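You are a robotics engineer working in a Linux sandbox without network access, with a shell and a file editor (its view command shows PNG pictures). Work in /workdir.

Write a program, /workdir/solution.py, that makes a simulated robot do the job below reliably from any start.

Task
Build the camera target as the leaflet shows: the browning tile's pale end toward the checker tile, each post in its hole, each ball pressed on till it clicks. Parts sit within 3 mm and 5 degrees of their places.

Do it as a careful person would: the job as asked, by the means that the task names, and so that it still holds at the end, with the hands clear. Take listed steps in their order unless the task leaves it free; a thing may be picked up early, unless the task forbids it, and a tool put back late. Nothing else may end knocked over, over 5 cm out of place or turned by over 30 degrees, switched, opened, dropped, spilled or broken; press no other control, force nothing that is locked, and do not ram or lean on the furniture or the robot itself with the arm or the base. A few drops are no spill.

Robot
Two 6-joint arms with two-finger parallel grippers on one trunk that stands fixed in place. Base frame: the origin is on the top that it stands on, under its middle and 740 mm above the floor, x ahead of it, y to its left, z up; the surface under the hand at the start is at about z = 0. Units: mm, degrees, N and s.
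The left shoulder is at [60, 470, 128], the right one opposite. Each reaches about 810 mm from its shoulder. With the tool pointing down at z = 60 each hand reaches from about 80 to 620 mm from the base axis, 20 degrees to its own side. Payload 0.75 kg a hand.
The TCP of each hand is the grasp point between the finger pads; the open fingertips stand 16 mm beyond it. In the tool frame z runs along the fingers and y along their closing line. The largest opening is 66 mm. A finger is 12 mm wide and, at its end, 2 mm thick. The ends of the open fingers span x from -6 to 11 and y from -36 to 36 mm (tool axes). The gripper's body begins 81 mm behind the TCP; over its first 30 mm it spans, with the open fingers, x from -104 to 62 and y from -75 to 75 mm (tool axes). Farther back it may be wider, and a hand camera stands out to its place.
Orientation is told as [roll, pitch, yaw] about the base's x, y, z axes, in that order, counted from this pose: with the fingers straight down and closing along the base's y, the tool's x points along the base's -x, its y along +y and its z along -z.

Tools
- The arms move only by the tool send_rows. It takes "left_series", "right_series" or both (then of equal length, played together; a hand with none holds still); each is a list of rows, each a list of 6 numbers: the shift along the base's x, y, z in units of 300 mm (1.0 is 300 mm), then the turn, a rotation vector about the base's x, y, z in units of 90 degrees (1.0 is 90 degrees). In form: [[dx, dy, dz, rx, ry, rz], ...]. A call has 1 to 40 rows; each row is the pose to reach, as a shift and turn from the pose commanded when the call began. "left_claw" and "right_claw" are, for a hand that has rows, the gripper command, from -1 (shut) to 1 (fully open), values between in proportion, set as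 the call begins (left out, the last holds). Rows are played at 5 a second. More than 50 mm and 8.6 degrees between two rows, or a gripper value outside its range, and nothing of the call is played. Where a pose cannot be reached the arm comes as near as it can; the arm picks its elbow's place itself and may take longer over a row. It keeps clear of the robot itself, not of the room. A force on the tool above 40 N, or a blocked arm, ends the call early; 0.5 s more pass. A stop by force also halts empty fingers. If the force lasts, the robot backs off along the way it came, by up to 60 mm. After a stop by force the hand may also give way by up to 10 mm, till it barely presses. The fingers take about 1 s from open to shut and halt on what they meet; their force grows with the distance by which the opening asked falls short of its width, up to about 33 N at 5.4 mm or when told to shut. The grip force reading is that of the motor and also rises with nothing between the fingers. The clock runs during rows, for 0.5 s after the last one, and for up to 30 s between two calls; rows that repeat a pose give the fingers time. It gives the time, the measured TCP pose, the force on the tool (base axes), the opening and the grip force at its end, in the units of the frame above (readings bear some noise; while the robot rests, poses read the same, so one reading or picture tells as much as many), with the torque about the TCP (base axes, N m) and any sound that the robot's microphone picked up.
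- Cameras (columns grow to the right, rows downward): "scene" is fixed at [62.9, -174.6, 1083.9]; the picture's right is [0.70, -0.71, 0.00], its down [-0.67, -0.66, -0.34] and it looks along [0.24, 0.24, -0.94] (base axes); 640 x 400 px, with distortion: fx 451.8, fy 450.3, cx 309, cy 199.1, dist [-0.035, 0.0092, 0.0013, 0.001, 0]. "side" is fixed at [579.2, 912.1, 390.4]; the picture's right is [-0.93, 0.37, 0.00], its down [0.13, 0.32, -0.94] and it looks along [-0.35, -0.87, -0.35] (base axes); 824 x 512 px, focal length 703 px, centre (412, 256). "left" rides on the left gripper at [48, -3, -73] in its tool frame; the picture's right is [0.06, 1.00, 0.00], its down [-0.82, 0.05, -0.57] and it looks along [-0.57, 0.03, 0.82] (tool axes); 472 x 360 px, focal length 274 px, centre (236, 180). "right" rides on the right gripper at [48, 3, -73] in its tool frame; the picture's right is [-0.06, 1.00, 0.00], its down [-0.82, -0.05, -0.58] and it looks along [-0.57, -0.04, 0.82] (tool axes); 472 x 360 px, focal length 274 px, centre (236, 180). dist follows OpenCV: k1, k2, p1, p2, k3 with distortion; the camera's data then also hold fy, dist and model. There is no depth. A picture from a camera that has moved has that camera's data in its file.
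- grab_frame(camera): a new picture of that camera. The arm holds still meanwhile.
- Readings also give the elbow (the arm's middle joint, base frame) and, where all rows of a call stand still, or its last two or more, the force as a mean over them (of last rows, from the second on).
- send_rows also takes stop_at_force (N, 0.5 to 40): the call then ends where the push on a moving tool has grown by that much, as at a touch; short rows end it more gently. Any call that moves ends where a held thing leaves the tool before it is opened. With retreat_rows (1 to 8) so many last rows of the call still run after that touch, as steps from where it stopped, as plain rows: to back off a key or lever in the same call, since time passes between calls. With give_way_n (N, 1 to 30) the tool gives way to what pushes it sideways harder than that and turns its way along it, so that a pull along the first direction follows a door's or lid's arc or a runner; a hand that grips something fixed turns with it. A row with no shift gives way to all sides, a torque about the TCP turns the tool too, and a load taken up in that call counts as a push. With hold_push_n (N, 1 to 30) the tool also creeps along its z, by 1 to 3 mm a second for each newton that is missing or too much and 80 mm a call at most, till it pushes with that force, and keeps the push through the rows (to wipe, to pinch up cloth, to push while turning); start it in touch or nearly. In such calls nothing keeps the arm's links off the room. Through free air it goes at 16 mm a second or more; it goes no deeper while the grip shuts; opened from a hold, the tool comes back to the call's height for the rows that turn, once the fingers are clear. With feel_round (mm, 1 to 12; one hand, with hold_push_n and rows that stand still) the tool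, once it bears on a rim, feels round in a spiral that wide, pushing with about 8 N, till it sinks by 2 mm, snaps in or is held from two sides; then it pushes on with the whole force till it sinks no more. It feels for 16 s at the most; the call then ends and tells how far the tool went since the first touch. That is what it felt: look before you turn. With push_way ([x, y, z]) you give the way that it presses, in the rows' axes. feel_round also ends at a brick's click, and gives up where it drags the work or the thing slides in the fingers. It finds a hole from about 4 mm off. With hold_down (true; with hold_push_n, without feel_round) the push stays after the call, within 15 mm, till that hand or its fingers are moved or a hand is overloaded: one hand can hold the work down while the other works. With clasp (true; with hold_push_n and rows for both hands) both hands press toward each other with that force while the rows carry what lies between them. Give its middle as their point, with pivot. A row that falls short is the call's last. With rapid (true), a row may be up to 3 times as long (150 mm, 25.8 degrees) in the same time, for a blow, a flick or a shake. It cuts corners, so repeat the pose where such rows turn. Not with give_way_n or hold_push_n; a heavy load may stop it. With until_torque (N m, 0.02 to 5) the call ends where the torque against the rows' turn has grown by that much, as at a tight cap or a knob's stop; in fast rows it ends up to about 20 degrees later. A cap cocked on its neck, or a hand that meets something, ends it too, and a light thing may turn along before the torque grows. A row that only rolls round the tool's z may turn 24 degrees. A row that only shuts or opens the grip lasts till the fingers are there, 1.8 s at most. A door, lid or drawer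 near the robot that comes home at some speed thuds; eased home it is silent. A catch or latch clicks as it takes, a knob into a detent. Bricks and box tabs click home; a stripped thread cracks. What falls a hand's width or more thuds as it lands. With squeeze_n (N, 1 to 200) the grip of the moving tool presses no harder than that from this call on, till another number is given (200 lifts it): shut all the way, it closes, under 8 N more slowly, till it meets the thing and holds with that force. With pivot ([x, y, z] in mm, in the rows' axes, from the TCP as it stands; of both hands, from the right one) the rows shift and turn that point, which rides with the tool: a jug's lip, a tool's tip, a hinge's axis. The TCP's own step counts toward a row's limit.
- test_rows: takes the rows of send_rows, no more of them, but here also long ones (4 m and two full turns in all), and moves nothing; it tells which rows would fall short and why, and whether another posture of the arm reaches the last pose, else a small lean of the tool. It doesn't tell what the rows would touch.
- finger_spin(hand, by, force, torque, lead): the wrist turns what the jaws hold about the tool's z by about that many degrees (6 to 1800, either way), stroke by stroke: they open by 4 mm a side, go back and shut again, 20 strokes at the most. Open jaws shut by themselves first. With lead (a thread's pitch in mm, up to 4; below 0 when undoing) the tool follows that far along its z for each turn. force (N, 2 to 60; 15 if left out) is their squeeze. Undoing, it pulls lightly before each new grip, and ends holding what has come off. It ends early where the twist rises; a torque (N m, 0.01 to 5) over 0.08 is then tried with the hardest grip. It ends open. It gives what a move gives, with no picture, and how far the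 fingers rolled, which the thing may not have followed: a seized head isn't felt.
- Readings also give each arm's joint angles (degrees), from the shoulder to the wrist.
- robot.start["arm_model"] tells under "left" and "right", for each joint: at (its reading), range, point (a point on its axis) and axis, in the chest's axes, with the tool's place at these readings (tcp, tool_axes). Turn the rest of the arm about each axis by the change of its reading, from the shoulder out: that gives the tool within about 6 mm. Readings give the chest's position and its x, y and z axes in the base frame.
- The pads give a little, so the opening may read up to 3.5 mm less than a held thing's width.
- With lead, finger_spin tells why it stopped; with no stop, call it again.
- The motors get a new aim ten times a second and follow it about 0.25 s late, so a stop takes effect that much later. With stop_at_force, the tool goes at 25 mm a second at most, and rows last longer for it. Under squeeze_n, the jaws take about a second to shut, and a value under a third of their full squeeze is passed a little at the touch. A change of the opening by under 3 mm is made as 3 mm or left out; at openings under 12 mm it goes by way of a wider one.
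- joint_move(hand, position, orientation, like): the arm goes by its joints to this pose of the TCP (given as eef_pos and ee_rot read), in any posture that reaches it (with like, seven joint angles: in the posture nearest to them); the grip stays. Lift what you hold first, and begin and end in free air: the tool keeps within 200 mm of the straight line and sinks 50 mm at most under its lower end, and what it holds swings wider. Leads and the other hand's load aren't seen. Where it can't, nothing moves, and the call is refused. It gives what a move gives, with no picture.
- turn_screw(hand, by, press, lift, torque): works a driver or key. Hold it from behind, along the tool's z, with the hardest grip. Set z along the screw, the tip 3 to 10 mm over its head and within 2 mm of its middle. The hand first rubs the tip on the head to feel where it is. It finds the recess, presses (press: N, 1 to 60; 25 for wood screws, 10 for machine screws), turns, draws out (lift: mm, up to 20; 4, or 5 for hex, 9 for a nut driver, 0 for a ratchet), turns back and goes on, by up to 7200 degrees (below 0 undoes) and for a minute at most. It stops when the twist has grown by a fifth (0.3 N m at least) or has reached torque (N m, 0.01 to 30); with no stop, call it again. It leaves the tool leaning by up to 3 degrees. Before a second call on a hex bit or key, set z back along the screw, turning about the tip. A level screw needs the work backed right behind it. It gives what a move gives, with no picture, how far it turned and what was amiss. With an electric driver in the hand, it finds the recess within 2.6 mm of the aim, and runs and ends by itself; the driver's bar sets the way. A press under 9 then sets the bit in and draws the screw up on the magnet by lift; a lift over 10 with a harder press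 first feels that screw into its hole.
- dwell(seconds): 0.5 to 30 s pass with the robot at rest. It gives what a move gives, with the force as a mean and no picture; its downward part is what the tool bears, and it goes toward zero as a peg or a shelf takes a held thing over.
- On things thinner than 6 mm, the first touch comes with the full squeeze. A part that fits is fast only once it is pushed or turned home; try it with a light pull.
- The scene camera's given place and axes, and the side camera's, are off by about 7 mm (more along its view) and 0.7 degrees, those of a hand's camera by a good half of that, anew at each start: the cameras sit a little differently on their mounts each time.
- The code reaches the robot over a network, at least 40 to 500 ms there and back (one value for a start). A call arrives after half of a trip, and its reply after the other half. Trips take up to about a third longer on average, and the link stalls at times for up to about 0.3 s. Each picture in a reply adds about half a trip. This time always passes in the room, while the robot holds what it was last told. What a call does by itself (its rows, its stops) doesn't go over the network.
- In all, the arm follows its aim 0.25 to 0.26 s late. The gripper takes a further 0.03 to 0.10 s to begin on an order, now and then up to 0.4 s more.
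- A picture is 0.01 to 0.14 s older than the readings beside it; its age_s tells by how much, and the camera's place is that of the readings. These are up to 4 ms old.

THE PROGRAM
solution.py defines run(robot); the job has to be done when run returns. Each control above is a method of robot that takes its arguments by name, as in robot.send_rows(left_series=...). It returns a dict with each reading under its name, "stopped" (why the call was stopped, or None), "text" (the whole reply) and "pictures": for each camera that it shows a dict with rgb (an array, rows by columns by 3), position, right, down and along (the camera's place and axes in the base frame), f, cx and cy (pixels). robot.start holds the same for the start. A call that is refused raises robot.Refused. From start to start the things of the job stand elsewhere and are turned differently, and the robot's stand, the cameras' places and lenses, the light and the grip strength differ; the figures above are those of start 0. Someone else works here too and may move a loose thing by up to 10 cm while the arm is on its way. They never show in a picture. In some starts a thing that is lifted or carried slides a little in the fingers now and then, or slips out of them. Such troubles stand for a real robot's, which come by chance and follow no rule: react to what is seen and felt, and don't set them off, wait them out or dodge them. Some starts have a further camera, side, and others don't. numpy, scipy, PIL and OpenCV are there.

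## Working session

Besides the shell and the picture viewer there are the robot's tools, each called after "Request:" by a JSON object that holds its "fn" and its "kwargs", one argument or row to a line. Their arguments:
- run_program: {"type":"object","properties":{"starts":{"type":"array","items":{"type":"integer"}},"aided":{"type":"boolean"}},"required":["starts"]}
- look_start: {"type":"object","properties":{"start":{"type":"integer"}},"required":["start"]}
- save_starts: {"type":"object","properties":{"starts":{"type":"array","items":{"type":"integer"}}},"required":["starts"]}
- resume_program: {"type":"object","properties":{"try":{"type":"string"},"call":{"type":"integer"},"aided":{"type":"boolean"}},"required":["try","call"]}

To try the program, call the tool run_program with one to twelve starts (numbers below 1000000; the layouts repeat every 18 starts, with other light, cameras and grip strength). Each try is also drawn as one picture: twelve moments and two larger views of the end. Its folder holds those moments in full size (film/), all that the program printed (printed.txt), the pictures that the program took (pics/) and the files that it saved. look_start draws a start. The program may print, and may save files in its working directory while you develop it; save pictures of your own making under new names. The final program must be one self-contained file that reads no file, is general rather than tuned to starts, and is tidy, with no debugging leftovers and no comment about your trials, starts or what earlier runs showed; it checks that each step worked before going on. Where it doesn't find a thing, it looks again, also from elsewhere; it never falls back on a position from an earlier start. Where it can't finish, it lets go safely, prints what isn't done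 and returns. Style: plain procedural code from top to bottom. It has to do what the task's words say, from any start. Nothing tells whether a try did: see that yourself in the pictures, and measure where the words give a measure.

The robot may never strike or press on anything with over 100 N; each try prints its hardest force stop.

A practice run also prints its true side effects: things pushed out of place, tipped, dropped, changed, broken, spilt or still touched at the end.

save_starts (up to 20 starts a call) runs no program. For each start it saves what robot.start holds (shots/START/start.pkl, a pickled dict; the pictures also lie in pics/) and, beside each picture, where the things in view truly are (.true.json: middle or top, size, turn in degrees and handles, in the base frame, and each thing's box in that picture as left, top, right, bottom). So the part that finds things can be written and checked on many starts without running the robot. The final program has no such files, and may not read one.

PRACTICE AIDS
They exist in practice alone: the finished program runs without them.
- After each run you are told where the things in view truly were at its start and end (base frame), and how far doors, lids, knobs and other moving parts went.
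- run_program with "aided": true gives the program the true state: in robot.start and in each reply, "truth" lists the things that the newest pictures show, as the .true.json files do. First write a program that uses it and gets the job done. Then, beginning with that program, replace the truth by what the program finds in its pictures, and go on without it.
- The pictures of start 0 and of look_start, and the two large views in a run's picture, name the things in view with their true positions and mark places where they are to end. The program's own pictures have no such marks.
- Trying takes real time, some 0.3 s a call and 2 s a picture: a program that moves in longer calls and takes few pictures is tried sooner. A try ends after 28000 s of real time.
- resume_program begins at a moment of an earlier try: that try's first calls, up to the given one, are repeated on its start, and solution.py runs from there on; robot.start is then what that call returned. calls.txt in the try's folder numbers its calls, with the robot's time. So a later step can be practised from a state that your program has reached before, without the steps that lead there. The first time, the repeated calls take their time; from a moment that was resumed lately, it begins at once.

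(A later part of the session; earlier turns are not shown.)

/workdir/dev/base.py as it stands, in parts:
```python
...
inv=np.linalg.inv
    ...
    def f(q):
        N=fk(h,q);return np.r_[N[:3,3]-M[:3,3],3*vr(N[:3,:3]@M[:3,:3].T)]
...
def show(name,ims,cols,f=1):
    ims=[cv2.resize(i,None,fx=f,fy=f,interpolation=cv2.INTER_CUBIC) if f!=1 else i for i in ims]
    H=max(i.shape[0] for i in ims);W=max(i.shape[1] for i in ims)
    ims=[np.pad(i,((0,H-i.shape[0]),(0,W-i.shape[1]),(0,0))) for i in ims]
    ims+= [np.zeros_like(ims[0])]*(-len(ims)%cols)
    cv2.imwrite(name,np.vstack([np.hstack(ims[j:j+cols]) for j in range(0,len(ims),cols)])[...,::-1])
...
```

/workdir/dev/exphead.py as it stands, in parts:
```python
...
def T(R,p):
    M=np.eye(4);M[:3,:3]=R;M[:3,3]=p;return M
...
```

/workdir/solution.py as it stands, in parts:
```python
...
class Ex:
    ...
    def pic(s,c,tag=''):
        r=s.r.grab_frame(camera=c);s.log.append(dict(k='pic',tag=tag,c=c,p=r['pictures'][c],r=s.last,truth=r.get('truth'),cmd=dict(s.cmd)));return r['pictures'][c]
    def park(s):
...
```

View /workdir/tmp/a.png

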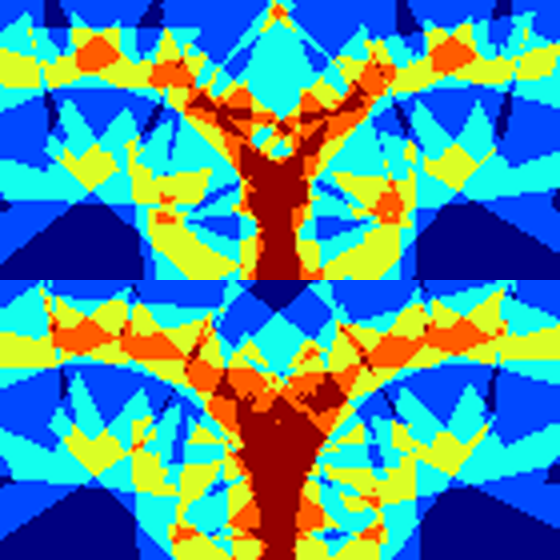

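```bash
mkdir -p /workdir/src; cd /workdir/src; cat > a_head.py <<'E'
"""Build the camera target: two tiles, five posts and five balls go onto the plate.

Each arm is calibrated on the plate with its own hand camera. Every part is then
found by fitting its outline to pictures, grasped, measured in the fingers, set in
its place and looked at again. Lengths are in mm, angles in degrees, and poses are
4 x 4 matrices in the base frame.
"""
import cv2
import numpy as np
from numpy.linalg import inv, norm
from scipy import ndimage
from scipy.optimize import least_squares
from scipy.spatial.transform import Rotation

# The target as the leaflet shows it, in the frame of the plate's top face.
PLATE_HALF = (120, 85)
PLATE_HEIGHT = 26
RINGS = [(x, y) for y in (62, 12) for x in (-90, -30, 30, 90)]
POCKETS = {"checker tile": (-58, -50), "browning tile": (48, -50)}
HOLES = {"red post": (-90, 62), "blue post": (30, 62), "green post": (90, 62),
         "yellow post": (-30, 12), "purple post": (90, 12)}

# A tile's origin is the middle of its top face; the pale end lies toward -x.
TILE_HALF = {"checker tile": (35, 25), "browning tile": (48, 18)}
TILE_HEIGHT = 16

# A post's origin is under the middle of its flange; z runs toward the ball's end.
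SHAFT_TOP = {"red post": 95, "blue post": 80, "green post": 65,
             "yellow post": 50, "purple post": 36}
FLANGE_RADIUS, FLANGE_HEIGHT, SHAFT_RADIUS = 16.5, 3, 8
PIN_RADIUS, PIN_LENGTH, STUD_RADIUS, STUD_LENGTH = 4, 14, 2.5, 8

# A ball's origin is its centre; its neck points along -z.
BALL_RADIUS, NECK_RADIUS, NECK_END = 12, 6, 15

# The arms. Joints: waist, shoulder, elbow, forearm roll, wrist, tool roll.
SIDES = {"left": -1, "right": 1}
LOWEST = np.array([-150, -70, 30, -125, 22, -168])
HIGHEST = np.array([150, 66, 165, 125, 123, 168])
PARKED = np.array([-60, -20, 95, 0, 105, 0.0])
FRICTION = np.array([0.25, 0.55, 0.55, 0.2, 0.2, 0.3])  # a joint's lag, degrees
STIFFNESS = np.array([2.8, 4.5, 4.0, 1.0, 1.8, 1.0])  # N m per degree
FULL_OPENING = 66
E
cat > b_math.py <<'E'


# ---------------------------------------------------------------- poses

def shift(x=0.0, y=0.0, z=0.0):
    pose = np.eye(4)
    pose[:3, 3] = x, y, z
    return pose


def turn(axis, degrees):
    i, j = {"x": (1, 2), "y": (2, 0), "z": (0, 1)}[axis]
    cos, sin = np.cos(np.radians(degrees)), np.sin(np.radians(degrees))
    pose = np.eye(4)
    pose[i, i], pose[i, j], pose[j, i], pose[j, j] = cos, -sin, sin, cos
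    return pose


DOWN = turn("y", 180)  # the tool with its fingers straight down


def apply(pose, points):
    return np.asarray(points, float) @ pose[:3, :3].T + pose[:3, 3]


def nudge(pose, step):
    """The pose shifted by step[:3] and turned about its own origin by step[3:]."""
    moved = shift(*(pose[:3, 3] + step[:3]))
    moved[:3, :3] = Rotation.from_rotvec(step[3:], degrees=True).as_matrix() @ pose[:3, :3]
    return moved


def difference(start, end):
    """The step that nudges start to end."""
    rotation = Rotation.from_matrix(end[:3, :3] @ start[:3, :3].T)
    return np.r_[end[:3, 3] - start[:3, 3], rotation.as_rotvec(degrees=True)]


def unit(vectors):
    return vectors / (norm(vectors, axis=-1, keepdims=True) + 1e-12)


def heading(vector):
    return np.degrees(np.arctan2(vector[1], vector[0]))


def lean(pose):
    """The angle between a pose's z axis and the vertical."""
    return np.degrees(np.arccos(np.clip(pose[2, 2], -1, 1)))


# ---------------------------------------------------------------- kinematics

def shoulder(side):
    return shift(60, -470 * side, 128)


def forward(side, q):
    return (shoulder(side) @ turn("z", side * q[0]) @ turn("y", q[1]) @ shift(59.6, 0, 300)
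            @ turn("y", q[2]) @ shift(z=300) @ turn("z", side * q[3]) @ turn("y", q[4])
            @ shift(z=199.7) @ turn("z", side * q[5]))


def inverse(side, pose):
    """Joints for a tool pose, elbow up; out of reach the elbow is taken as straight."""
    wrist = pose[:3, 3] - 199.7 * pose[:3, 2] - shoulder(side)[:3, 3]
    upper, kink = np.hypot(59.6, 300), heading((300, 59.6))
    bend = np.arccos(np.clip((wrist @ wrist - upper ** 2 - 300 ** 2) / (600 * upper), -1, 1))
    waist, elbow = heading(wrist), np.degrees(bend) + kink
    lift = (heading((wrist[2], norm(wrist[:2]))) - kink
            - heading((upper + 300 * np.cos(bend), 300 * np.sin(bend))))
    rest = (turn("z", waist) @ turn("y", lift + elbow)).T @ pose
    return np.array([side * waist, lift, elbow, side * heading(rest[:2, 2]), lean(rest),
                     side * heading((-rest[2, 0], rest[2, 1]))])


def hand_pose(arm, q=None):
    """Where the tool truly is at these joint readings (by default the present ones)."""
    q = arm["q"] if q is None else q
    return arm["base"] @ forward(arm["side"], q + arm["offsets"])


def joints_for(arm, pose):
    return inverse(arm["side"], inv(arm["base"]) @ pose) - arm["offsets"]


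def joint_room(q):
    """Degrees left to the nearest joint limit; below zero the pose is out of reach."""
    return min((q - LOWEST).min(), (HIGHEST - q).min())


def sag(q):
    upper, fore = np.sin(np.radians([q[1] + 11, q[1] + q[2]]))
    return np.array([0, 0.95 * upper + 0.57 * fore, 0.63 * fore, 0, 0, 0])
E
cat > c_motion.py <<'E'


# ---------------------------------------------------------------- moving

def read_tool(reply, hand):
    pose = shift(*reply[hand + "_eef_pos"])
    pose[:3, :3] = Rotation.from_euler("xyz", reply[hand + "_ee_rot"], degrees=True).as_matrix()
    return pose @ DOWN


def read_camera(picture):
    pose = shift(*picture["position"])
    axes = np.array([picture["right"], picture["down"], picture["along"]]).T
    pose[:3, :3] = Rotation.from_matrix(axes).as_matrix()
    return pose


def take_readings(arm, reply):
    arm["q"] = inverse(arm["side"], read_tool(reply, arm["hand"]))
    arm["gap"] = reply[arm["hand"] + "_grip_width"]


def start_arm(robot, hand):
    """Park an arm by its joints, which also makes its commanded pose known."""
    side = SIDES[hand]
    mount = inv(read_tool(robot.start, hand)) @ read_camera(robot.start["pictures"][hand])
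    arm = {"robot": robot, "hand": hand, "side": side, "base": np.eye(4), "offsets": np.zeros(6),
           "mount": mount, "camera": mount, "aim": PARKED, "trim": np.zeros((3, 6)),
           "table": None, "held": None}
    pose = forward(side, PARKED)
    angles = Rotation.from_matrix((pose @ DOWN)[:3, :3]).as_euler("xyz", degrees=True)
    take_readings(arm, robot.joint_move(hand=hand, position=pose[:3, 3].tolist(),
                                        orientation=angles.tolist(),
                                        like=np.insert(PARKED, 2, 0).tolist()))
    return arm


def between(side, start, end, mm, degrees):
    """Even steps in the joints from start to end, none longer than mm or degrees."""
    count = 1
    while True:
        path = np.linspace(start, end, count + 1)
        poses = [forward(side, q) for q in path]
        steps = np.array([difference(a, b) for a, b in zip(poses, poses[1:])])
        excess = max(norm(steps[:, :3], axis=1).max() / mm, norm(steps[:, 3:], axis=1).max() / degrees)
        if excess <= 1:
            return list(path[1:])
        count = int(count * excess) + 1


def send(arm, aims, opening=None):
    """Play joint aims as rows. Returns the last reply; a stop ends it early."""
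    hand, side = arm["hand"], arm["side"]
    rows = []
    for start, end in zip([arm["aim"]] + aims, aims):
        rows += between(side, start, end, 49, 8.4)
    claw = {} if opening is None else {hand + "_claw": float(2 * opening / FULL_OPENING - 1)}
    for first in range(0, len(rows), 40):
        origin, part = forward(side, arm["aim"]), rows[first:first + 40]
        series = [(difference(origin, forward(side, q)) / np.repeat([300, 90], 3)).tolist() for q in part]
        reply = arm["robot"].send_rows(**{hand + "_series": series}, **claw)
        take_readings(arm, reply)
        arm["aim"] = arm["q"] if reply["stopped"] else part[-1]
        if reply["stopped"]:
            break
    return reply


def follow(arm, path, opening=None, rest=1):
    """Take the joints along a path, leading them by their friction and sag."""
    aims, stuck, way = [], arm["q"], np.zeros(6, int)
    for q in path:
        moves = abs(q - stuck) > 0.02
        way = np.where(moves, np.sign(q - stuck), way).astype(int)
        stuck = np.where(moves, q, stuck)
        aims.append(q + FRICTION * way - sag(q) + arm["trim"][way, range(6)])
    arm["way"] = way
    return send(arm, aims + aims[-1:] * rest, opening)


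def straight(arm, start, end, mm):
    """Joints along a straight line of the tool, in steps of about mm."""
    step = difference(start, end)
    count = int(max(norm(step[:3]) / mm, norm(step[3:]) / 7)) + 1
    return [joints_for(arm, nudge(start, step * k / count)) for k in range(1, count + 1)]
E
cat > d_fit.py <<'E'


# ---------------------------------------------------------------- pictures

def look(arm):
    picture = arm["robot"].grab_frame(camera=arm["hand"])["pictures"][arm["hand"]]
    arm["q"] = inverse(arm["side"], read_camera(picture) @ inv(arm["mount"]))
    return {"arm": arm, "q": arm["q"], "gap": arm["gap"], "rgb": np.float32(picture["rgb"]),
            "f": picture["f"], "centre": np.array([picture["cx"], picture["cy"]]) - 0.5}


def camera_pose(view):
    return hand_pose(view["arm"], view["q"]) @ view["arm"]["camera"]


def project(view, points):
    """Pixels of points that are given in the camera's frame."""
    return view["f"] * points[..., :2] / np.maximum(points[..., 2:], 1) + view["centre"]


def sample(image, pixels, border=cv2.BORDER_REPLICATE):
    return cv2.remap(image, np.float32(pixels), None, cv2.INTER_LINEAR, borderMode=border)


def cover(view, mask, points, margin=0):
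    """Mark the convex hull of points, given in the camera's frame, in a mask."""
    hull = cv2.convexHull(np.int32(project(view, points).clip(-9000, 9000).round()))
    cv2.fillConvexPoly(mask, hull, 1)
    if margin:
        cv2.polylines(mask, [hull], True, 1, 2 * margin)


def finger_mask(view, margin=3):
    """The pixels that the hand's own fingers hide."""
    mask = np.zeros(view["rgb"].shape[:2], np.uint8)
    blade = [(-1.6, 0, 16), (8.5, 0, 16), (8.5, 2, 16), (-25, 6.5, -50), (-25, 30, -50),
             (17, 20, -27), (17, 3, -27)]
    knuckle = [(28, 5, -40), (28, 28, -40), (-20, 7, -50), (-20, 28, -50), (26, 6, -57), (26, 28, -57)]
    for sign in (-1, 1):
        for part in (blade, knuckle):
            points = (np.array(part) + [0, view["gap"] / 2, 0]) * [1, sign, 1]
            cover(view, mask, apply(inv(view["arm"]["camera"]), points), margin)
    return mask


# ---------------------------------------------------------------- outlines
# An outline is a list of rows: a point, the edge's direction there, and the way to
# the side that shows more of the thing's tint. It depends on where the eye is.

GREY = np.full(3, 1 / 3)


def edge(start, end, toward, spacing=3.0):
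    start, end = np.array(start, float), np.array(end, float)
    count = max(int(norm(end - start) / spacing), 2)
    points = np.linspace(start, end, 2 * count + 1)[1::2]
    return np.hstack([points, np.tile(np.r_[unit(end - start), toward], (count, 1))])


def circle(centre, radius, count, axes=np.eye(3)):
    angles = np.linspace(0, 2 * np.pi, count, endpoint=False)[:, None]
    out = np.cos(angles) * axes[0] + np.sin(angles) * axes[1]
    return np.hstack([centre + radius * out, np.cross(axes[2], out), -out])


def reverse(outline):
    return outline * np.repeat([1, 1, -1], 3)


def rectangle(half_x, half_y):
    """The four sides of a rectangle as start, end and outward direction."""
    corners = np.array([(1, -1, 0), (1, 1, 0), (-1, 1, 0), (-1, -1, 0), (1, -1, 0)])
    return [(a * [half_x, half_y, 0], b * [half_x, half_y, 0], (a + b) / 2)
            for a, b in zip(corners, corners[1:])]


def box_outline(eye, half, height):
    """The silhouette of a box whose top face is at z = 0."""
    edges = []
    for start, end, out in rectangle(*half):
        drop = [0, 0, height * ((eye - start) @ out > 0)]
        edges.append(edge(start - drop, end - drop, -out, 5))
    return np.vstack(edges)


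def finger_outline(gap):
    edges = []
    for sign in (-1, 1):
        def at(x, y, z):
            return x, sign * (gap / 2 + y), z
        edges += [edge(at(7, -0.1, 16), at(0, -0.1, 16), (0, -sign, 0), 0.7),
                  edge(at(-1.6, -0.1, 16), at(-14.3, 3.5, -19), (0, -sign, 0), 1.5),
                  edge(at(8.3, 2, 16), at(12.4, 10.5, -4), (1, 0, 0.5), 1)]
    return np.vstack(edges)


RIM = [2.2, 1.5, 1.5]
RING = [10.4, 5.1, 0.3]


def plate_outline(eye):
    edges = [reverse(box_outline(eye, PLATE_HALF, PLATE_HEIGHT))]
    for x, y in RINGS:
        edges += [circle((x, y, RING[2]), RING[0], 24), reverse(circle((x, y, RING[2]), RING[1], 12))]
    for name, (x, y) in POCKETS.items():
        for start, end, out in rectangle(*TILE_HALF[name]):
            rod = np.array([x, y, RIM[1]]) + RIM[0] * out
            across = unit(np.cross(end - start, eye - start - rod))
            for side in (across, -across):
                edges.append(edge(start + rod + RIM[2] * side, end + rod + RIM[2] * side, -side, 5))
    return np.vstack(edges)


# ---------------------------------------------------------------- fitting

def find_edges(view, tint, pixels, normals, reach):
    """How far along each normal the tint rises most, and how steeply."""
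    steps = np.arange(-reach - 3, reach + 3.1, 0.5)
    line = pixels[:, None] + steps[:, None] * normals[:, None]
    beside = (normals[:, ::-1] * [1, -1])[:, None]
    colours = sum(sample(view["rgb"], line + k * beside) for k in (-1, 0, 1)) / 3 / view["arm"]["table"]
    rise = 2 * ndimage.gaussian_filter1d(colours @ tint, max(1.5, reach / 4), axis=1, order=1)
    peak = (rise >= ndimage.maximum_filter1d(rise, 3, axis=1)) & (abs(steps) <= reach)
    best = np.argmax(peak * rise * np.exp(-0.3 * (steps / reach) ** 2), axis=1)
    rows = np.arange(len(best))
    # The exact place is taken in linear light, where blur doesn't shift an edge.
    slope = norm(ndimage.gaussian_filter1d(colours ** 2.2, 1.2, axis=1, order=1), axis=2)
    slope *= abs(steps - steps[best, None]) <= 1.5
    weight = np.maximum(slope - 0.5 * slope.max(axis=1, keepdims=True), 0) + 1e-12
    return weight @ steps / weight.sum(axis=1), (peak * rise)[rows, best]


def fit(view, camera, shape, pose, spread, mask=None, reaches=(8, 4, 2, 2)):
    """Move a pose, within its spread, till the shape's outline lies on the picture's edges.

    Returns the pose, the share of the visible outline that was matched, the share of
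    the outline that is visible, and the information matrix of the result.
    """
    outline_from, tint, least = shape
    to_camera, prior, firmness = inv(camera), pose, 1 / np.square(spread)
    size = np.array(view["rgb"].shape[1::-1])
    for reach in reaches:
        outline = outline_from(apply(inv(pose), camera[:3, 3]))
        total = len(outline)
        pixels = project(view, apply(to_camera @ pose, outline[:, :3]))
        visible = ((pixels > 3) & (pixels < size - 4)).all(axis=1)
        if mask is not None:
            columns, rows = np.int32(pixels[visible].round()).T
            visible[visible] = mask[rows, columns] == 0
        if visible.sum() < 12:
            return {"pose": prior, "match": 0.0, "seen": 0.0, "information": np.diag(firmness)}
        outline, pixels = outline[visible], pixels[visible]
        along, toward = (project(view, apply(to_camera @ pose, outline[:, :3] + 0.1 * way)) - pixels
                         for way in (outline[:, 3:6], outline[:, 6:]))
        normals = unit(along[:, ::-1] * [1, -1])
        normals *= np.where((normals * toward).sum(axis=1, keepdims=True) < 0, -1, 1)
        offsets, strength = find_edges(view, tint, pixels, normals, reach)
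        goals = (pixels * normals).sum(axis=1) + offsets
        for tolerance in np.array([0.6, 0.4, 0.3, 0.2, 0.2]) * reach:
            arms = outline[:, :3] @ pose[:3, :3].T
            points = apply(to_camera, arms + pose[:3, 3])
            pixels = project(view, points)
            errors = (pixels * normals).sum(axis=1) - goals
            depthwise = -((pixels - view["centre"]) * normals).sum(axis=1)
            pull = np.c_[view["f"] * normals, depthwise] / points[:, 2:] @ to_camera[:3, :3]
            jacobian = np.hstack([pull, np.radians(np.cross(arms, pull))])
            weights = (strength > least) / (1 + (errors / tolerance) ** 2) ** 2 / (0.3 * reach) ** 2
            information = jacobian.T * weights @ jacobian + np.diag(firmness)
            gradient = jacobian.T @ (weights * errors) + firmness * difference(prior, pose)
            pose = nudge(pose, -np.linalg.solve(information, gradient))
    match = np.mean((strength > least) & (abs(errors) < 0.8))
    return {"pose": pose, "match": match, "seen": len(outline) / total, "information": information}


def from_above(view, image, height, step, radius=480):
    """An image as it would lie on a level plane, on a grid of step mm, and the grid's corner."""
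    camera = camera_pose(view)
    rows, columns = image.shape[:2]
    corners = np.array([(0, 0), (columns, 0), (0, rows), (columns, rows), (columns / 2, rows)])
    rays = np.c_[(corners - view["centre"]) / view["f"], np.ones(5)] @ camera[:3, :3].T
    ground = rays[:, :2] * (camera[2, 3] - height) / np.maximum(-rays[:, 2:], 0.05)
    low, high = (camera[:2, 3] + bound.clip(-radius, radius) for bound in (ground.min(0), ground.max(0)))
    x, y = np.meshgrid(np.arange(low[0], high[0] + step, step), np.arange(low[1], high[1] + step, step))
    pixels = project(view, apply(inv(camera), np.dstack([x, y, np.full(x.shape, height)])))
    return sample(image, pixels, cv2.BORDER_CONSTANT), low


def search_plane(view, shape, height, step, yaws, count):
    """The likeliest poses of a flat shape at a height, as pairs of score and pose."""
    outline_from, tint, _ = shape
    feature = np.float32(np.tanh(2 * (view["rgb"] / view["arm"]["table"] @ tint)))
    free = np.float32(finger_mask(view) == 0)
    layers, corner = from_above(view, np.dstack([feature, free]), height, step)
    valid = cv2.erode(np.uint8(layers[..., 1] > 0.99), np.ones((3, 3)), borderValue=0)
    slopes = np.gradient(layers[..., 0]) * valid
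    outline = outline_from(np.array([0, 0, 1e4]))
    half = int(norm(outline[:, :2], axis=1).max() / step) + 2
    slopes = [cv2.GaussianBlur(np.pad(slope, half), (0, 0), 1) for slope in slopes[::-1]]
    found = []
    for yaw in yaws:
        spin = turn("z", yaw)
        columns, rows = np.int32((apply(spin, outline[:, :3])[:, :2] / step).round()).T + half
        score = 0
        for slope, toward in zip(slopes, apply(spin, outline[:, 6:]).T):
            kernel = np.zeros((2 * half + 1, 2 * half + 1), np.float32)
            np.add.at(kernel, (rows, columns), toward / len(outline))
            score = score + cv2.matchTemplate(slope, kernel, cv2.TM_CCORR)
        _, best, _, place = cv2.minMaxLoc(score)
        found.append((best, shift(*(corner + step * np.array(place)), height) @ spin))
    return sorted(found, key=lambda pair: -pair[0])[:count]


PLATE = (plate_outline, GREY, 0.025)
E
cd ..; cat > dev/mk.sh <<'E'
#!/bin/bash
# usage: mk.sh [footer]  -> solution.py ; always refreshes dev/sol.py
cd /workdir; cat src/[a-z]_*.py > dev/sol.py
if [ -n "$1" ]; then cat dev/sol.py "$@" > solution.py; fi
E
chmod +x dev/mk.sh; dev/mk.sh
cat > dev/dv.py <<'E'
import os;os.environ['OMP_NUM_THREADS']='1';os.environ['OPENBLAS_NUM_THREADS']='1'
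import sys,glob,pickle,time,json
from sol import *
import sol
from base import show
np.set_printoptions(precision=2,suppress=True,linewidth=170)
def mkarm(s,hand):
    mount=inv(read_tool(s,hand))@read_camera(s['pictures'][hand])
    return {"hand":hand,"side":SIDES[hand],"base":np.eye(4),"offsets":np.zeros(6),"mount":mount,"camera":mount,"table":None,"held":None}
def mkview(arm,p,gap):
    return {"arm":arm,"q":inverse(arm['side'],read_camera(p)@inv(arm['mount'])),"gap":gap,"rgb":np.float32(p['rgb']),"f":p['f'],"centre":np.array([p['cx'],p['cy']])-.5}
def draw(view,camera,items,f=1,mask=None,gam=.75):
    im=np.uint8(255*(view['rgb']/255)**gam)
    if mask is not None: im[cv2.morphologyEx(mask,cv2.MORPH_GRADIENT,np.ones((2,2)))>0]=(255,0,255)
    im=cv2.resize(im,None,fx=f,fy=f,interpolation=cv2.INTER_CUBIC)
    for shape,pose in items:
        o=shape[0](apply(inv(pose),camera[:3,3]))
        for u in project(view,apply(inv(camera)@pose,o[:,:3])):
            if abs(u).max()<2000: cv2.circle(im,tuple(int(v) for v in (u+.5)*f),0 if f<2 else 1,(0,255,0),-1)
    return im
E
cat > tmp/p1.py <<'E'
import sys;sys.path.insert(0,'dev')
from dv import *
ims=[]
for d in sorted(glob.glob('runs/006_start*/log.pkl')):
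    L=pickle.load(open(d,'rb'))
    for h in SIDES:
        arm=mkarm(L[0]['r'],h);E=[e for e in L if e['k']=='pic' and e['c']==h]
        V=[mkview(arm,e['p'],e['r'][h+'_grip_width']) for e in E]
        arm['table']=np.median([np.percentile(v['rgb'].reshape(-1,3),80,axis=0) for v in V],0)
        v=V[0];r=fit(v,np.eye(4),(lambda e:finger_outline(v['gap']),GREY,.05),inv(arm['camera']),[5,5,5,.5,.5,.5],None,(30,20,10,4,2,2))
        arm['camera']=inv(r['pose'])
        o=[]
        for v,e in list(zip(V,E))[::3]:
            if e['tag']!='cal': continue
            t=time.time();C=search_plane(v,PLATE,26,3,range(0,360,4),4);t=time.time()-t
            F=[fit(v,camera_pose(v),PLATE,p,[15,15,15,3,3,3],finger_mask(v),(12,8,4,2,2)) for s,p in C]
            k=np.argmax([f['match']*f['seen'] for f in F]);o.append('%d:%.2f/%.2f'%(k,F[k]['match'],F[k]['seen']))
        print(d[9:16],h[0],'%.2f'%r['match'],difference(arm['mount'],arm['camera']),o,'%.2f'%t)
        if len(ims)<4: ims.append(draw(V[0],camera_pose(V[0]),[],1,finger_mask(V[0])));ims.append(draw(V[-1],camera_pose(V[-1]),[],1,finger_mask(V[-1])))
show('tmp/a.png',ims,2)
E
python tmp/p1.py
```

```text
start19 l 0.89 [-3.65 -3.42 -5.24  0.03 -0.52 -0.21] ['3:0.61/0.82', '0:0.81/0.70', '1:0.79/0.75', '0:0.89/0.76'] 0.44
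start19 r 0.84 [-1.32 -2.55  2.88 -0.04 -0.08  0.07] ['2:0.90/0.81', '0:0.88/0.93', '0:0.81/0.69', '0:0.85/0.85'] 0.43
start20 l 0.86 [ 1.34  2.82  4.52  0.05  0.11 -0.17] ['1:0.92/0.89', '1:0.93/0.91', '0:0.94/0.80', '1:0.91/0.93'] 0.43
start20 r 0.92 [ 5.38  1.91 -7.63  0.24 -0.05  0.15] ['0:0.91/0.96', '0:0.93/0.99', '0:0.94/0.98', '0:0.93/0.88'] 0.29
start26 l 0.92 [-4.4  -5.15  4.97 -0.2  -0.39 -0.15] ['0:0.83/0.94', '1:0.80/0.88', '0:0.86/0.75', '2:0.85/0.95'] 0.42
start26 r 0.93 [ 8.24  0.36 -0.25  0.13 -0.13  0.09] ['0:0.86/0.96', '1:0.93/0.74', '2:0.90/0.92', '0:0.80/0.82'] 0.63
start30 l 0.93 [-0.67 -1.15  3.   -0.25  0.16 -0.43] ['0:0.89/0.87', '1:0.56/0.78', '2:0.93/0.92', '0:0.93/0.85'] 0.30
start30 r 0.93 [-3.97  1.19  2.22 -0.04 -0.15  0.1 ] ['1:0.96/0.93', '0:0.98/0.79', '3:0.76/0.89', '0:0.86/0.96'] 0.31
```

View /workdir/tmp/a.png

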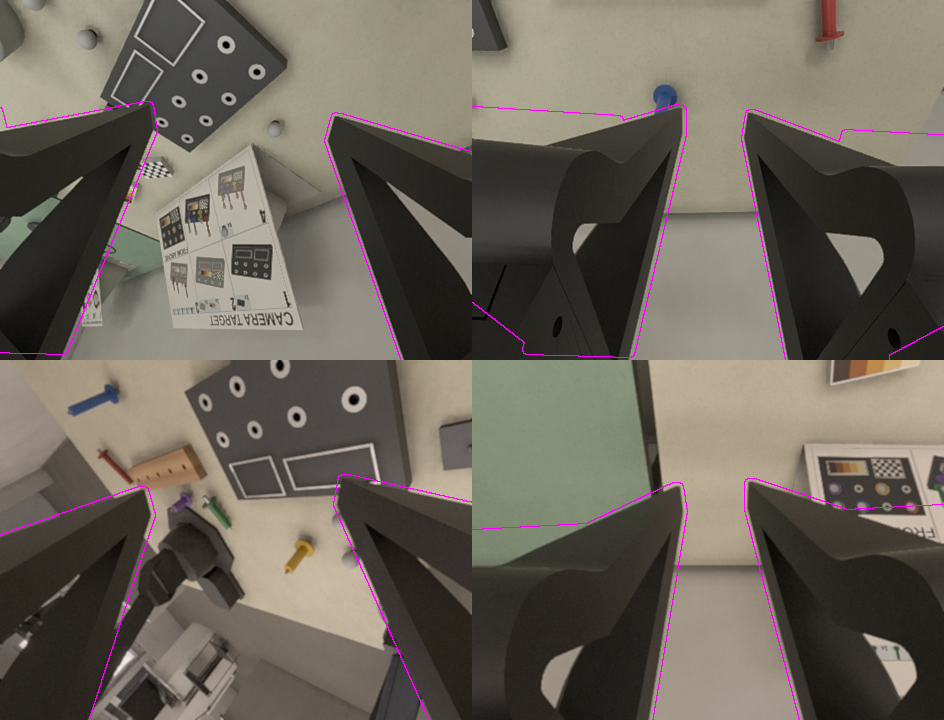

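```bash
cd /workdir/src; python - <<'E'
s=open('d_fit.py').read()
s=s.replace('''    knuckle = [(28, 5, -40), (28, 28, -40), (-20, 7, -50), (-20, 28, -50), (26, 6, -57), (26, 28, -57)]
''','''    knuckle = [(x, y, z) for x, z in ((24.5, -38), (29, -47), (29, -65), (-25, -65)) for y in (6, 28)]
''')
open('d_fit.py','w').write(s)
s=open('a_head.py').read()
s=s.replace("PARKED = np.array([-60, -20, 95, 0, 105, 0.0])","PARKED = np.array([0, -20, 92, 0, 110, 0.0])")
open('a_head.py','w').write(s)
E
cat > e_room.py <<'E'


# ---------------------------------------------------------------- keeping clear
# A solid is a pose, half sizes in x and y, a corner radius, its lowest and highest z,
# and the margin that the hand keeps from it.

def solid(pose, half_x, half_y, radius, low, high, margin):
    return np.r_[inv(pose)[:3].ravel(), half_x, half_y, radius, low, high, margin]


def block_points(low, high, spacing):
    axes = [np.linspace(a, b, int((b - a) / spacing) + 2) for a, b in zip(low, high)]
    return np.stack(np.meshgrid(*axes), axis=-1).reshape(-1, 3)


BODY = np.vstack([block_points((-22, -75, -105), (22, 75, -81), 16),
                  block_points((-104, -24, -135), (-60, 24, -93), 16),
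                  block_points((42, -12, -88), (62, 12, -68), 16),
                  block_points((-40, -35, -230), (35, 35, -115), 25)])


def hand_points(gap):
    """Points that fill the gripper, in the tool's frame."""
    depths = [-81, -42, -20, 0, 16]
    parts = [BODY]
    for z in np.linspace(-72, 16, 12):
        back, front, thick = (np.interp(z, depths, sizes) for sizes in
                              ([-22, -25, -16, -8, -2], [24, 30, 23, 14, 9], [27, 27, 21, 10, 2.5]))
        blade = block_points((back, gap / 2, z), (front, gap / 2 + thick, z), 15)[::2]
        parts += [blade, blade * [1, -1, 1]]
    return np.vstack(parts)


def clearance(points, solids):
    """The least distance of the points from the solids, less the solids' margins."""
    frames = solids[:, :12].reshape(-1, 3, 4)
    half_x, half_y, radius, low, high, margin = solids[:, 12:].T[..., None]
    x, y, z = (frames[:, :, :3] @ points.T + frames[:, :, 3:]).transpose(1, 0, 2)
    side = np.hypot(np.maximum(abs(x) - half_x, 0), np.maximum(abs(y) - half_y, 0)) - radius
    level = np.maximum(low - z, z - high)
    outside = np.hypot(np.maximum(side, 0), np.maximum(level, 0))
    return (outside + np.minimum(np.maximum(side, level), 0) - margin).min()


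TABLE = solid(np.eye(4), 0, 0, 5000, -500, 0, 2)
TRUNK = solid(np.eye(4), 0, 0, 50, 0, 700, 15)
UNEXPLORED = np.array([TRUNK, solid(np.eye(4), 0, 0, 5000, -500, 130, 0),
                       solid(shift(470, 0, 130) @ turn("y", 36), 0, 700, 10, -100, 170, 10)])


def raised(arm, q, level):
    """Joints with the tool lifted to a level, and drawn in as far as reach demands."""
    pose = hand_pose(arm, q)
    rise = level - pose[2, 3]
    inward = unit(shoulder(arm["side"])[:2, 3] - pose[:2, 3])
    for pull in range(0, 250, 10) if rise > 0 else ():
        lifted = joints_for(arm, shift(*(pull * inward), rise) @ pose)
        if lifted[2] > LOWEST[2]:
            lifted[5] = q[5] + (lifted[5] - q[5] + 180) % 360 - 180
            return lifted.clip(LOWEST - 4, HIGHEST + 2)
    return q


def travel(arm, goal, solids, opening=None):
    """Go to the goal's joints by the lowest way that passes everything with room to spare."""
    side = arm["side"]
    points = hand_points(max(arm["gap"], opening or 0))
    if arm["held"]:
        points = np.vstack([points, apply(arm["held"]["in_hand"], thing_points(arm["held"]))])
    best = None
    for level in (0, 70, 100, 130, 160, 200, 250, 320):
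        corners = [arm["q"], raised(arm, arm["q"], level), raised(arm, goal, level), goal]
        legs = [(a, b, mm) for a, b, mm in zip(corners, corners[1:], (25, 44, 25)) if a is not b]
        dense = [arm["q"]] + [q for a, b, _ in legs for q in between(side, a, b, 15, 6)]
        poses = [hand_pose(arm, q) for q in dense]
        room = np.array([clearance(apply(pose, points), solids) for pose in poses])
        gone = np.cumsum([0] + [norm(a[:3, 3] - b[:3, 3]) for a, b in zip(poses, poses[1:])])
        wanted = np.minimum(np.minimum(room[0] + 0.2 * gone, room[-1] + 0.2 * (gone[-1] - gone)) - 3, 20)
        slack = (room - wanted).min()
        if best is None or slack > best[0]:
            best = slack, legs
        if slack >= 0:
            break
    path = [q for a, b, mm in best[1] for q in between(side, a, b, mm, 7.6)]
    return follow(arm, path, opening)


def facing(azimuth, tilt):
    """The tool's orientation with its fingers leaning by tilt toward the azimuth."""
    return turn("z", azimuth) @ turn("y", -tilt) @ DOWN


def viewpoints(arm, point, distance, solids, tilts=(0, -15, 15, 30)):
    """Joints from which the hand camera sees a point just above the fingertips."""
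    ahead = arm["camera"][:3, 3] + distance * turn("y", -17)[:3, 2]
    points = hand_points(FULL_OPENING)
    found = []
    for tilt in tilts:
        for azimuth in range(0, 360, 20):
            pose = shift(*point) @ facing(azimuth, tilt) @ shift(*-ahead)
            q = joints_for(arm, pose)
            if joint_room(q) > 0 and clearance(apply(pose, points), solids) > 15:
                found.append(q)
    return found
E
cat > f_calib.py <<'E'


# ---------------------------------------------------------------- survey and calibration

def survey(arm):
    """Pictures of all of the table on the arm's side."""
    views = []
    for radius, height, tilt, bearings in ((175, 320, -12, (-30, 10, 50, 90)),
                                           (400, 300, 5, range(100, -21, -20))):
        for bearing in bearings:
            pose = (shoulder(arm["side"]) @ turn("z", arm["side"] * bearing)
                    @ shift(radius, 0, height - 128) @ facing(0, tilt))
            travel(arm, joints_for(arm, pose), UNEXPLORED, FULL_OPENING)
            views.append(look(arm))
    return views


def learn_camera(arm, views):
    """Take the table's colour, and the camera's place on the hand from the fingers' outline."""
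    arm["table"] = np.median([view["rgb"][:100, 100:-100] for view in views], axis=(0, 1, 2))
    fingers = (lambda eye: finger_outline(arm["gap"]), GREY, 0.05)
    fits = [fit(view, np.eye(4), fingers, inv(arm["mount"]), [5, 5, 5, 0.5, 0.5, 0.5],
                reaches=(30, 20, 10, 4, 2, 2)) for view in views]
    fits = sorted(fits, key=lambda result: -result["match"])[:5]
    steps = [difference(arm["mount"], inv(result["pose"])) for result in fits]
    arm["camera"] = nudge(arm["mount"], np.median(steps, axis=0))


def level(pose, height):
    return shift(*pose[:2, 3], height) @ turn("z", heading(pose[:2, 0]))


def spot_plate(view, guess=None):
    """Fit the plate in one picture, even if the camera's pose is rough; None if it isn't there."""
    camera, mask = camera_pose(view), finger_mask(view)
    guesses = [guess] if guess is not None else [
        pose for _, pose in search_plane(view, PLATE, PLATE_HEIGHT, 3, range(0, 360, 4), 4)]
    fits = [fit(view, camera, PLATE, pose, [15, 15, 15, 3, 3, 3], mask, (12, 8, 4, 2, 2)) for pose in guesses]
    best = max(fits, key=lambda result: result["match"] * result["seen"])
    if best["match"] > 0.65 and best["seen"] > 0.4:
        return dict(best, q=view["q"], camera=camera)
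    return spot_plate(view) if guess is not None else None


def solve_arm(arm, sightings, camera):
    """Fit base, joint offsets and camera to sightings of the plate. Returns the plate's pose."""
    spread = np.r_[6, 6, 6, 0.5, 0.5, 1, 1, 1, 2.5, 2.5, 2.5, 0.3, 0.3, 0.6, 0.5, 0.5, 0.5, 50, 50, 10]
    floor = np.diag(np.repeat([0.5, 0.1], 3) ** 2)
    weights = [inv(np.linalg.cholesky(4 * inv(seen["information"]) + floor)) for seen in sightings]
    pivot, tips, plate = shoulder(arm["side"]), shift(3, 0, 16), level(sightings[-1]["pose"], PLATE_HEIGHT)

    def take(x):
        arm["base"] = nudge(pivot, np.r_[x[:5], 0]) @ inv(pivot)
        arm["offsets"] = x[5:11]
        arm["camera"] = nudge(tips, x[11:17]) @ inv(tips) @ camera
        return nudge(plate, np.r_[x[17:19], 0, 0, 0, x[19]])

    def errors(x):
        pose = take(x)
        misses = [weight @ difference(seen["pose"], seen["camera"]
                                      @ inv(hand_pose(arm, seen["q"]) @ arm["camera"]) @ pose)
                  for seen, weight in zip(sightings, weights)]
        return np.r_[np.ravel(misses), x / spread]

    return take(least_squares(errors, np.zeros(20), x_scale=spread, loss="soft_l1", f_scale=2).x)


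def calibrate(arm, views, plate):
    """Look at the plate from well-spread postures and fit the arm's model to what is seen."""
    camera = arm["camera"]
    sightings = [seen for seen in (spot_plate(view, plate) for view in views
                                   if in_view(view, plate[:3, 3], 0)) if seen]
    postures = [q for distance in (240, 300)
                for q in viewpoints(arm, plate[:3, 3], distance, UNEXPLORED, (-15, 0, 15, 30))]
    chosen = [seen["q"] for seen in sightings] + [arm["q"]]
    for _ in range(5):
        chosen.append(max(postures, key=lambda q: norm((q - np.array(chosen)) * [2, 2, 2, 2, 2, 0.7], axis=1).min()))
    for q in sorted(chosen[-5:], key=lambda q: q[5]):
        if sightings:
            plate = solve_arm(arm, sightings, camera)
        travel(arm, q, UNEXPLORED)
        sightings += filter(None, [spot_plate(look(arm), plate)])
    arm["sightings"] = sightings
    return solve_arm(arm, sightings, camera) if len(sightings) > 3 else None


def in_view(view, point, margin):
    pixel = project(view, apply(inv(camera_pose(view)), point))
    return bool(np.all((pixel > margin) & (pixel < np.array(view["rgb"].shape[1::-1]) - margin)))


def first_sight(views):
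    """The plate's pose from the pictures that show most dark ground."""
    def darkness(view):
        dark = (view["rgb"] / view["arm"]["table"]).mean(axis=2) < 0.5
        flat, _ = from_above(view, np.uint8(dark & (finger_mask(view) == 0)), PLATE_HEIGHT, 5, 300)
        return cv2.erode(cv2.dilate(flat, np.ones((5, 5))), np.ones((15, 15))).sum()

    for view in sorted(views, key=darkness, reverse=True):
        seen = spot_plate(view)
        if seen:
            return level(seen["pose"], PLATE_HEIGHT)
    return None
E
cd ..; cat > dev/log.py <<'E'


import pickle, time, traceback
LOG = []
class Spy:
    def __init__(s, r): s.r = r; s.start = r.start; s.Refused = r.Refused; s.n = 0; s.clock = 0; s.truth = r.start.get('truth')
    def __getattr__(s, k):
        def call(**kw):
            out = getattr(s.r, k)(**kw); s.n += 1
            if out.get('clock') is not None: s.clock = out['clock']
            if out.get('truth'): s.truth = out['truth']
            LOG.append(dict(k=k, n=s.n, kw=kw, r=out))
            if out.get('stopped'): print('STOP', s.n, out['stopped'][:110])
            return out
        return call
_follow = follow
def follow(arm, path, *a, **k):
    q0 = arm['q'].copy(); r = _follow(arm, path, *a, **k)
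    LOG.append(dict(k='follow', hand=arm['hand'], q0=q0, path=np.array(path), q=arm['q'].copy(), way=arm['way'], aim=arm['aim'].copy(), trim=arm['trim'].copy()))
    return r
_look = look
def look(arm):
    v = _look(arm); LOG[-1].update(gap=arm['gap'], q=v['q'], model={k: arm[k] for k in ('base', 'offsets', 'camera', 'table')}, hand=arm['hand'], held=arm['held'] and dict(arm['held'])); v['n'] = LOG[-1]['n']
    return v
def wrap(job):
    def run(robot):
        np.set_printoptions(precision=1, suppress=True, linewidth=200)
        spy = Spy(robot); LOG.append(dict(k='start', r=robot.start)); t = time.process_time()
        try: job(spy)
        except Exception: traceback.print_exc()
        print('cpu %.0f' % (time.process_time() - t))
        pickle.dump(LOG, open('log.pkl', 'wb'))
    return run
E
cat > dev/x1.py <<'E'
def job(robot):
    arms = {h: start_arm(robot, h) for h in SIDES}; views = {}; plate = None; truth = {}
    for h, arm in arms.items():
        views[h] = survey(arm); learn_camera(arm, views[h])
        if plate is None: plate = first_sight(views[h])
        p = calibrate(arm, views[h], plate)
        print(h, len(arm['sightings']), p[:3, 3], heading(p[:2, 0]).round(1), arm['offsets'], robot.clock)
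        LOG.append(dict(k='cal', hand=h, plate=p, model={k: arm[k] for k in ('base', 'offsets', 'camera', 'table')}))
        travel(arm, PARKED, UNEXPLORED)
    robot.grab_frame(camera='scene')
run = wrap(job)
E
dev/mk.sh dev/log.py dev/x1.py; python -c "import solution"
```

```text
(no output)
```

Request:
{"fn": "run_program", "kwargs": {
  "starts": [0,12],
  "aided": true
}}

```text
start 0: the program ran to its end; ended at 118 s after 69 calls; force stops 0; side effects: none; picture: runs/009_start0/film.png
truly, at the start (base frame, mm): target plate middle [193.0, 174.0, 13.0], turned -83.0 degrees; checker tile middle [391.0, -56.0, 8.0], turned -75.0 degrees; browning tile middle [270.0, -347.0, 8.0], turned -6.0 degrees; red post middle [427.0, 349.0, 13.0], turned 160.0 degrees; blue post middle [493.0, 249.0, 51.0], turned -11.0 degrees; green post middle [452.0, 463.0, 44.0], turned 134.0 degrees; yellow post middle [345.0, 245.0, 36.0], turned -93.0 degrees; purple post middle [237.0, 428.0, 29.0], turned -48.0 degrees; marker ball middle [480.0, 113.0, 14.0], turned -42.0 degrees; marker ball middle [370.0, -215.0, 14.0], turned 179.0 degrees; marker ball middle [147.0, -117.0, 14.0], turned -173.0 degrees; marker ball middle [353.0, -310.0, 14.0], turned 15.0 degrees; marker ball middle [452.0, -172.0, 14.0], turned -124.0 degrees; peg strip middle [300.0, -150.0, 7.0], turned -90.0 degrees; post block middle [350.0, 430.0, 10.0], turned -90.0 degrees; leaflet middle [624.0, -110.0, 133.0], turned -90.0 degrees
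truly, at the end (base frame, mm): target plate middle [193.0, 174.0, 13.0], turned -83.0 degrees; checker tile middle [391.0, -56.0, 8.0], turned -75.0 degrees; browning tile middle [270.0, -347.0, 8.0], turned -6.0 degrees; red post middle [427.0, 349.0, 13.0], turned 160.0 degrees; blue post middle [493.0, 249.0, 51.0], turned -11.0 degrees; green post middle [452.0, 463.0, 44.0], turned 134.0 degrees; yellow post middle [345.0, 245.0, 36.0], turned -93.0 degrees; purple post middle [237.0, 428.0, 29.0], turned -48.0 degrees; marker ball middle [480.0, 113.0, 14.0], turned -42.0 degrees; marker ball middle [370.0, -215.0, 14.0], turned 179.0 degrees; marker ball middle [147.0, -117.0, 14.0], turned -173.0 degrees; marker ball middle [353.0, -310.0, 14.0], turned 15.0 degrees; marker ball middle [452.0, -172.0, 14.0], turned -124.0 degrees; post block middle [350.0, 430.0, 10.0], turned -90.0 degrees
left 7 [191.5 175.2  26. ] -83.0 [-0.  -0.1  0.2 -0.2  0.  -0.4] 56.2
right 8 [195.3 175.7  26. ] -83.0 [ 0.  -0.3 -0.1  1.2 -1.5 -3.4] 110.7
cpu 22

start 12: the program ran to its end; ended at 122 s after 70 calls; force stops 0; side effects: none; picture: runs/009_start12/film.png
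truly, at the start (base frame, mm): target plate middle [334.0, -30.0, 13.0], turned 88.0 degrees; checker tile middle [124.0, -63.0, 8.0], turned -24.0 degrees; browning tile middle [379.0, -306.0, 8.0], turned -164.0 degrees; red post middle [223.0, 284.0, 16.0], turned -90.0 degrees; blue post middle [101.0, 33.0, 51.0], turned 73.0 degrees; green post middle [152.0, 110.0, 44.0], turned -65.0 degrees; yellow post middle [519.0, 303.0, 36.0], turned 67.0 degrees; purple post middle [194.0, 364.0, 29.0], turned -63.0 degrees; marker ball middle [337.0, -396.0, 14.0], turned -145.0 degrees; marker ball middle [141.0, -252.0, 14.0], turned -82.0 degrees; marker ball middle [250.0, -487.0, 14.0], turned 92.0 degrees; marker ball middle [200.0, 27.0, 14.0], turned -83.0 degrees; marker ball middle [148.0, -350.0, 14.0], turned -23.0 degrees; leaflet middle [564.0, -263.0, 133.0], turned -87.0 degrees; peg strip middle [250.0, -300.0, 7.0], turned -90.0 degrees; post block middle [305.0, 287.0, 10.0], turned -89.0 degrees
truly, at the end (base frame, mm): target plate middle [334.0, -30.0, 13.0], turned 88.0 degrees; checker tile middle [124.0, -63.0, 8.0], turned -24.0 degrees; browning tile middle [379.0, -306.0, 8.0], turned -164.0 degrees; red post middle [223.0, 284.0, 16.0], turned -90.0 degrees; blue post middle [101.0, 33.0, 51.0], turned 73.0 degrees; green post middle [152.0, 110.0, 44.0], turned -65.0 degrees; yellow post middle [519.0, 303.0, 36.0], turned 67.0 degrees; purple post middle [194.0, 364.0, 29.0], turned -63.0 degrees; marker ball middle [337.0, -396.0, 14.0], turned -145.0 degrees; marker ball middle [141.0, -252.0, 14.0], turned -82.0 degrees; marker ball middle [250.0, -487.0, 14.0], turned 92.0 degrees; marker ball middle [200.0, 27.0, 14.0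], turned -83.0 degrees; marker ball middle [148.0, -350.0, 14.0], turned -23.0 degrees; post block middle [305.0, 287.0, 10.0], turned -89.0 degrees; peg strip middle [250.0, -300.0, 7.0], turned -90.0 degrees; leaflet middle [564.0, -263.0, 133.0], turned -87.0 degrees
left 9 [336.2 -32.3  26. ] 87.4 [ 0.   0.2 -0.5  1.5 -1.2 -0.9] 55.5
right 9 [337.1 -32.   26. ] 87.6 [-0.   0.3  0.3 -0.9 -0.9 -1.7] 116.4
cpu 23
```

```bash
cd /workdir; cat >> dev/dv.py <<'E'
def load(d):
    """views with the model as logged at the time; calibrated arms"""
    L=pickle.load(open(d+'/log.pkl','rb'));s=L[0]['r']
    arms={h:mkarm(s,h) for h in SIDES} if 'left' in s['pictures'] and 'right' in s['pictures'] else {h:{"hand":h,"side":SIDES[h],"held":None} for h in SIDES}
    V=[]
    for e in L:
        if e['k']=='grab_frame' and 'model' in e:
            h=e['hand'];arms[h].update(e['model']);p=e['r']['pictures'][h]
            V.append({"arm":arms[h],"q":e['q'],"gap":e['gap'],"rgb":np.float32(p['rgb']),"f":p['f'],"centre":np.array([p['cx'],p['cy']])-.5,'n':e['n'],'truth':e['r'].get('truth'),'held':e['held'],'hand':h})
        if e['k']=='cal': arms[e['hand']].update(e['model']);arms[e['hand']]['plate']=e['plate']
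    return L,arms,V
E
cat > tmp/v4.py <<'E'
import sys;sys.path.insert(0,'dev')
from dv import *
L,arms,V=load('runs/009_start12')
show('tmp/a.png',[draw(v,None if 0 else camera_pose(v),[],1,finger_mask(v),1) for v in [V[i] for i in(1,2,3,4,5,7,16,17,18,19,20,22)]],3)
for e in L:
    if e['k']=='follow': print(e['hand'][0],len(e['path']),(e['q']-e['path'][-1])*e['way'],e['way'])
E
python tmp/v4.py | head -20
```

```text
l 5 [-0.43  0.18  0.07  0.12 -0.09 -0.09] [-1 -1  1  1  1 -1]
l 6 [-0.25  0.25  0.31  0.31  0.46  0.49] [ 1  1  1 -1 -1 -1]
l 6 [0.33 0.62 0.02 0.1  0.04 0.47] [ 1 -1 -1  1  1  1]
l 6 [-0.01  0.13  0.64  0.28  0.37  0.35] [ 1  1  1 -1 -1 -1]
l 6 [ 0.19  0.01  0.35  0.16 -0.04  0.52] [ 1  1 -1  1 -1  1]
l 4 [ 0.18  0.51  0.91 -0.02  0.3   0.17] [-1  1 -1 -1 -1 -1]
l 4 [0.04 0.23 0.21 0.13 0.22 0.33] [-1 -1  1 -1  1  1]
l 4 [-0.19  0.09  0.32 -0.1   0.07  0.03] [-1  1 -1  1 -1 -1]
l 4 [ 0.16  0.25 -0.15 -0.01  0.39  0.13] [-1  1  1  1  1  1]
l 4 [ 0.5   0.07  0.15 -0.06 -0.02  0.59] [-1 -1 -1 -1 -1 -1]
l 4 [0.29 0.   0.54 0.1  0.45 0.03] [-1  1  1  1 -1  1]
l 35 [-0.04  0.39 -0.08  0.13 -0.54  0.01] [-1  1  1  1 -1  1]
l 17 [ 0.01 -0.11  0.21 -0.12  0.16 -0.02] [-1 -1  1  1 -1  1]
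l 7 [-0.12  0.05  0.25  0.06  0.1  -0.24] [ 1 -1  1 -1 -1  1]
l 7 [ 0.02 -0.24 -0.24 -0.02 -0.04  0.27] [ 1  1 -1 -1  1  1]
l 18 [-0.09 -0.26 -0.19 -0.12 -0.08 -0.1 ] [-1  1 -1  1  1  1]
l 15 [-0.05  0.26 -0.   -0.    0.16 -0.05] [-1 -1  1 -1  1 -1]
r 5 [-0.43  0.03 -0.3   0.24  0.33 -0.15] [-1 -1  1  1  1 -1]
r 6 [-0.3   0.25  0.04  0.35  0.2   0.65] [ 1  1  1 -1 -1 -1]
r 6 [-0.42  0.51  0.26  0.29  0.17 -0.07] [ 1 -1 -1  1  1  1]
```

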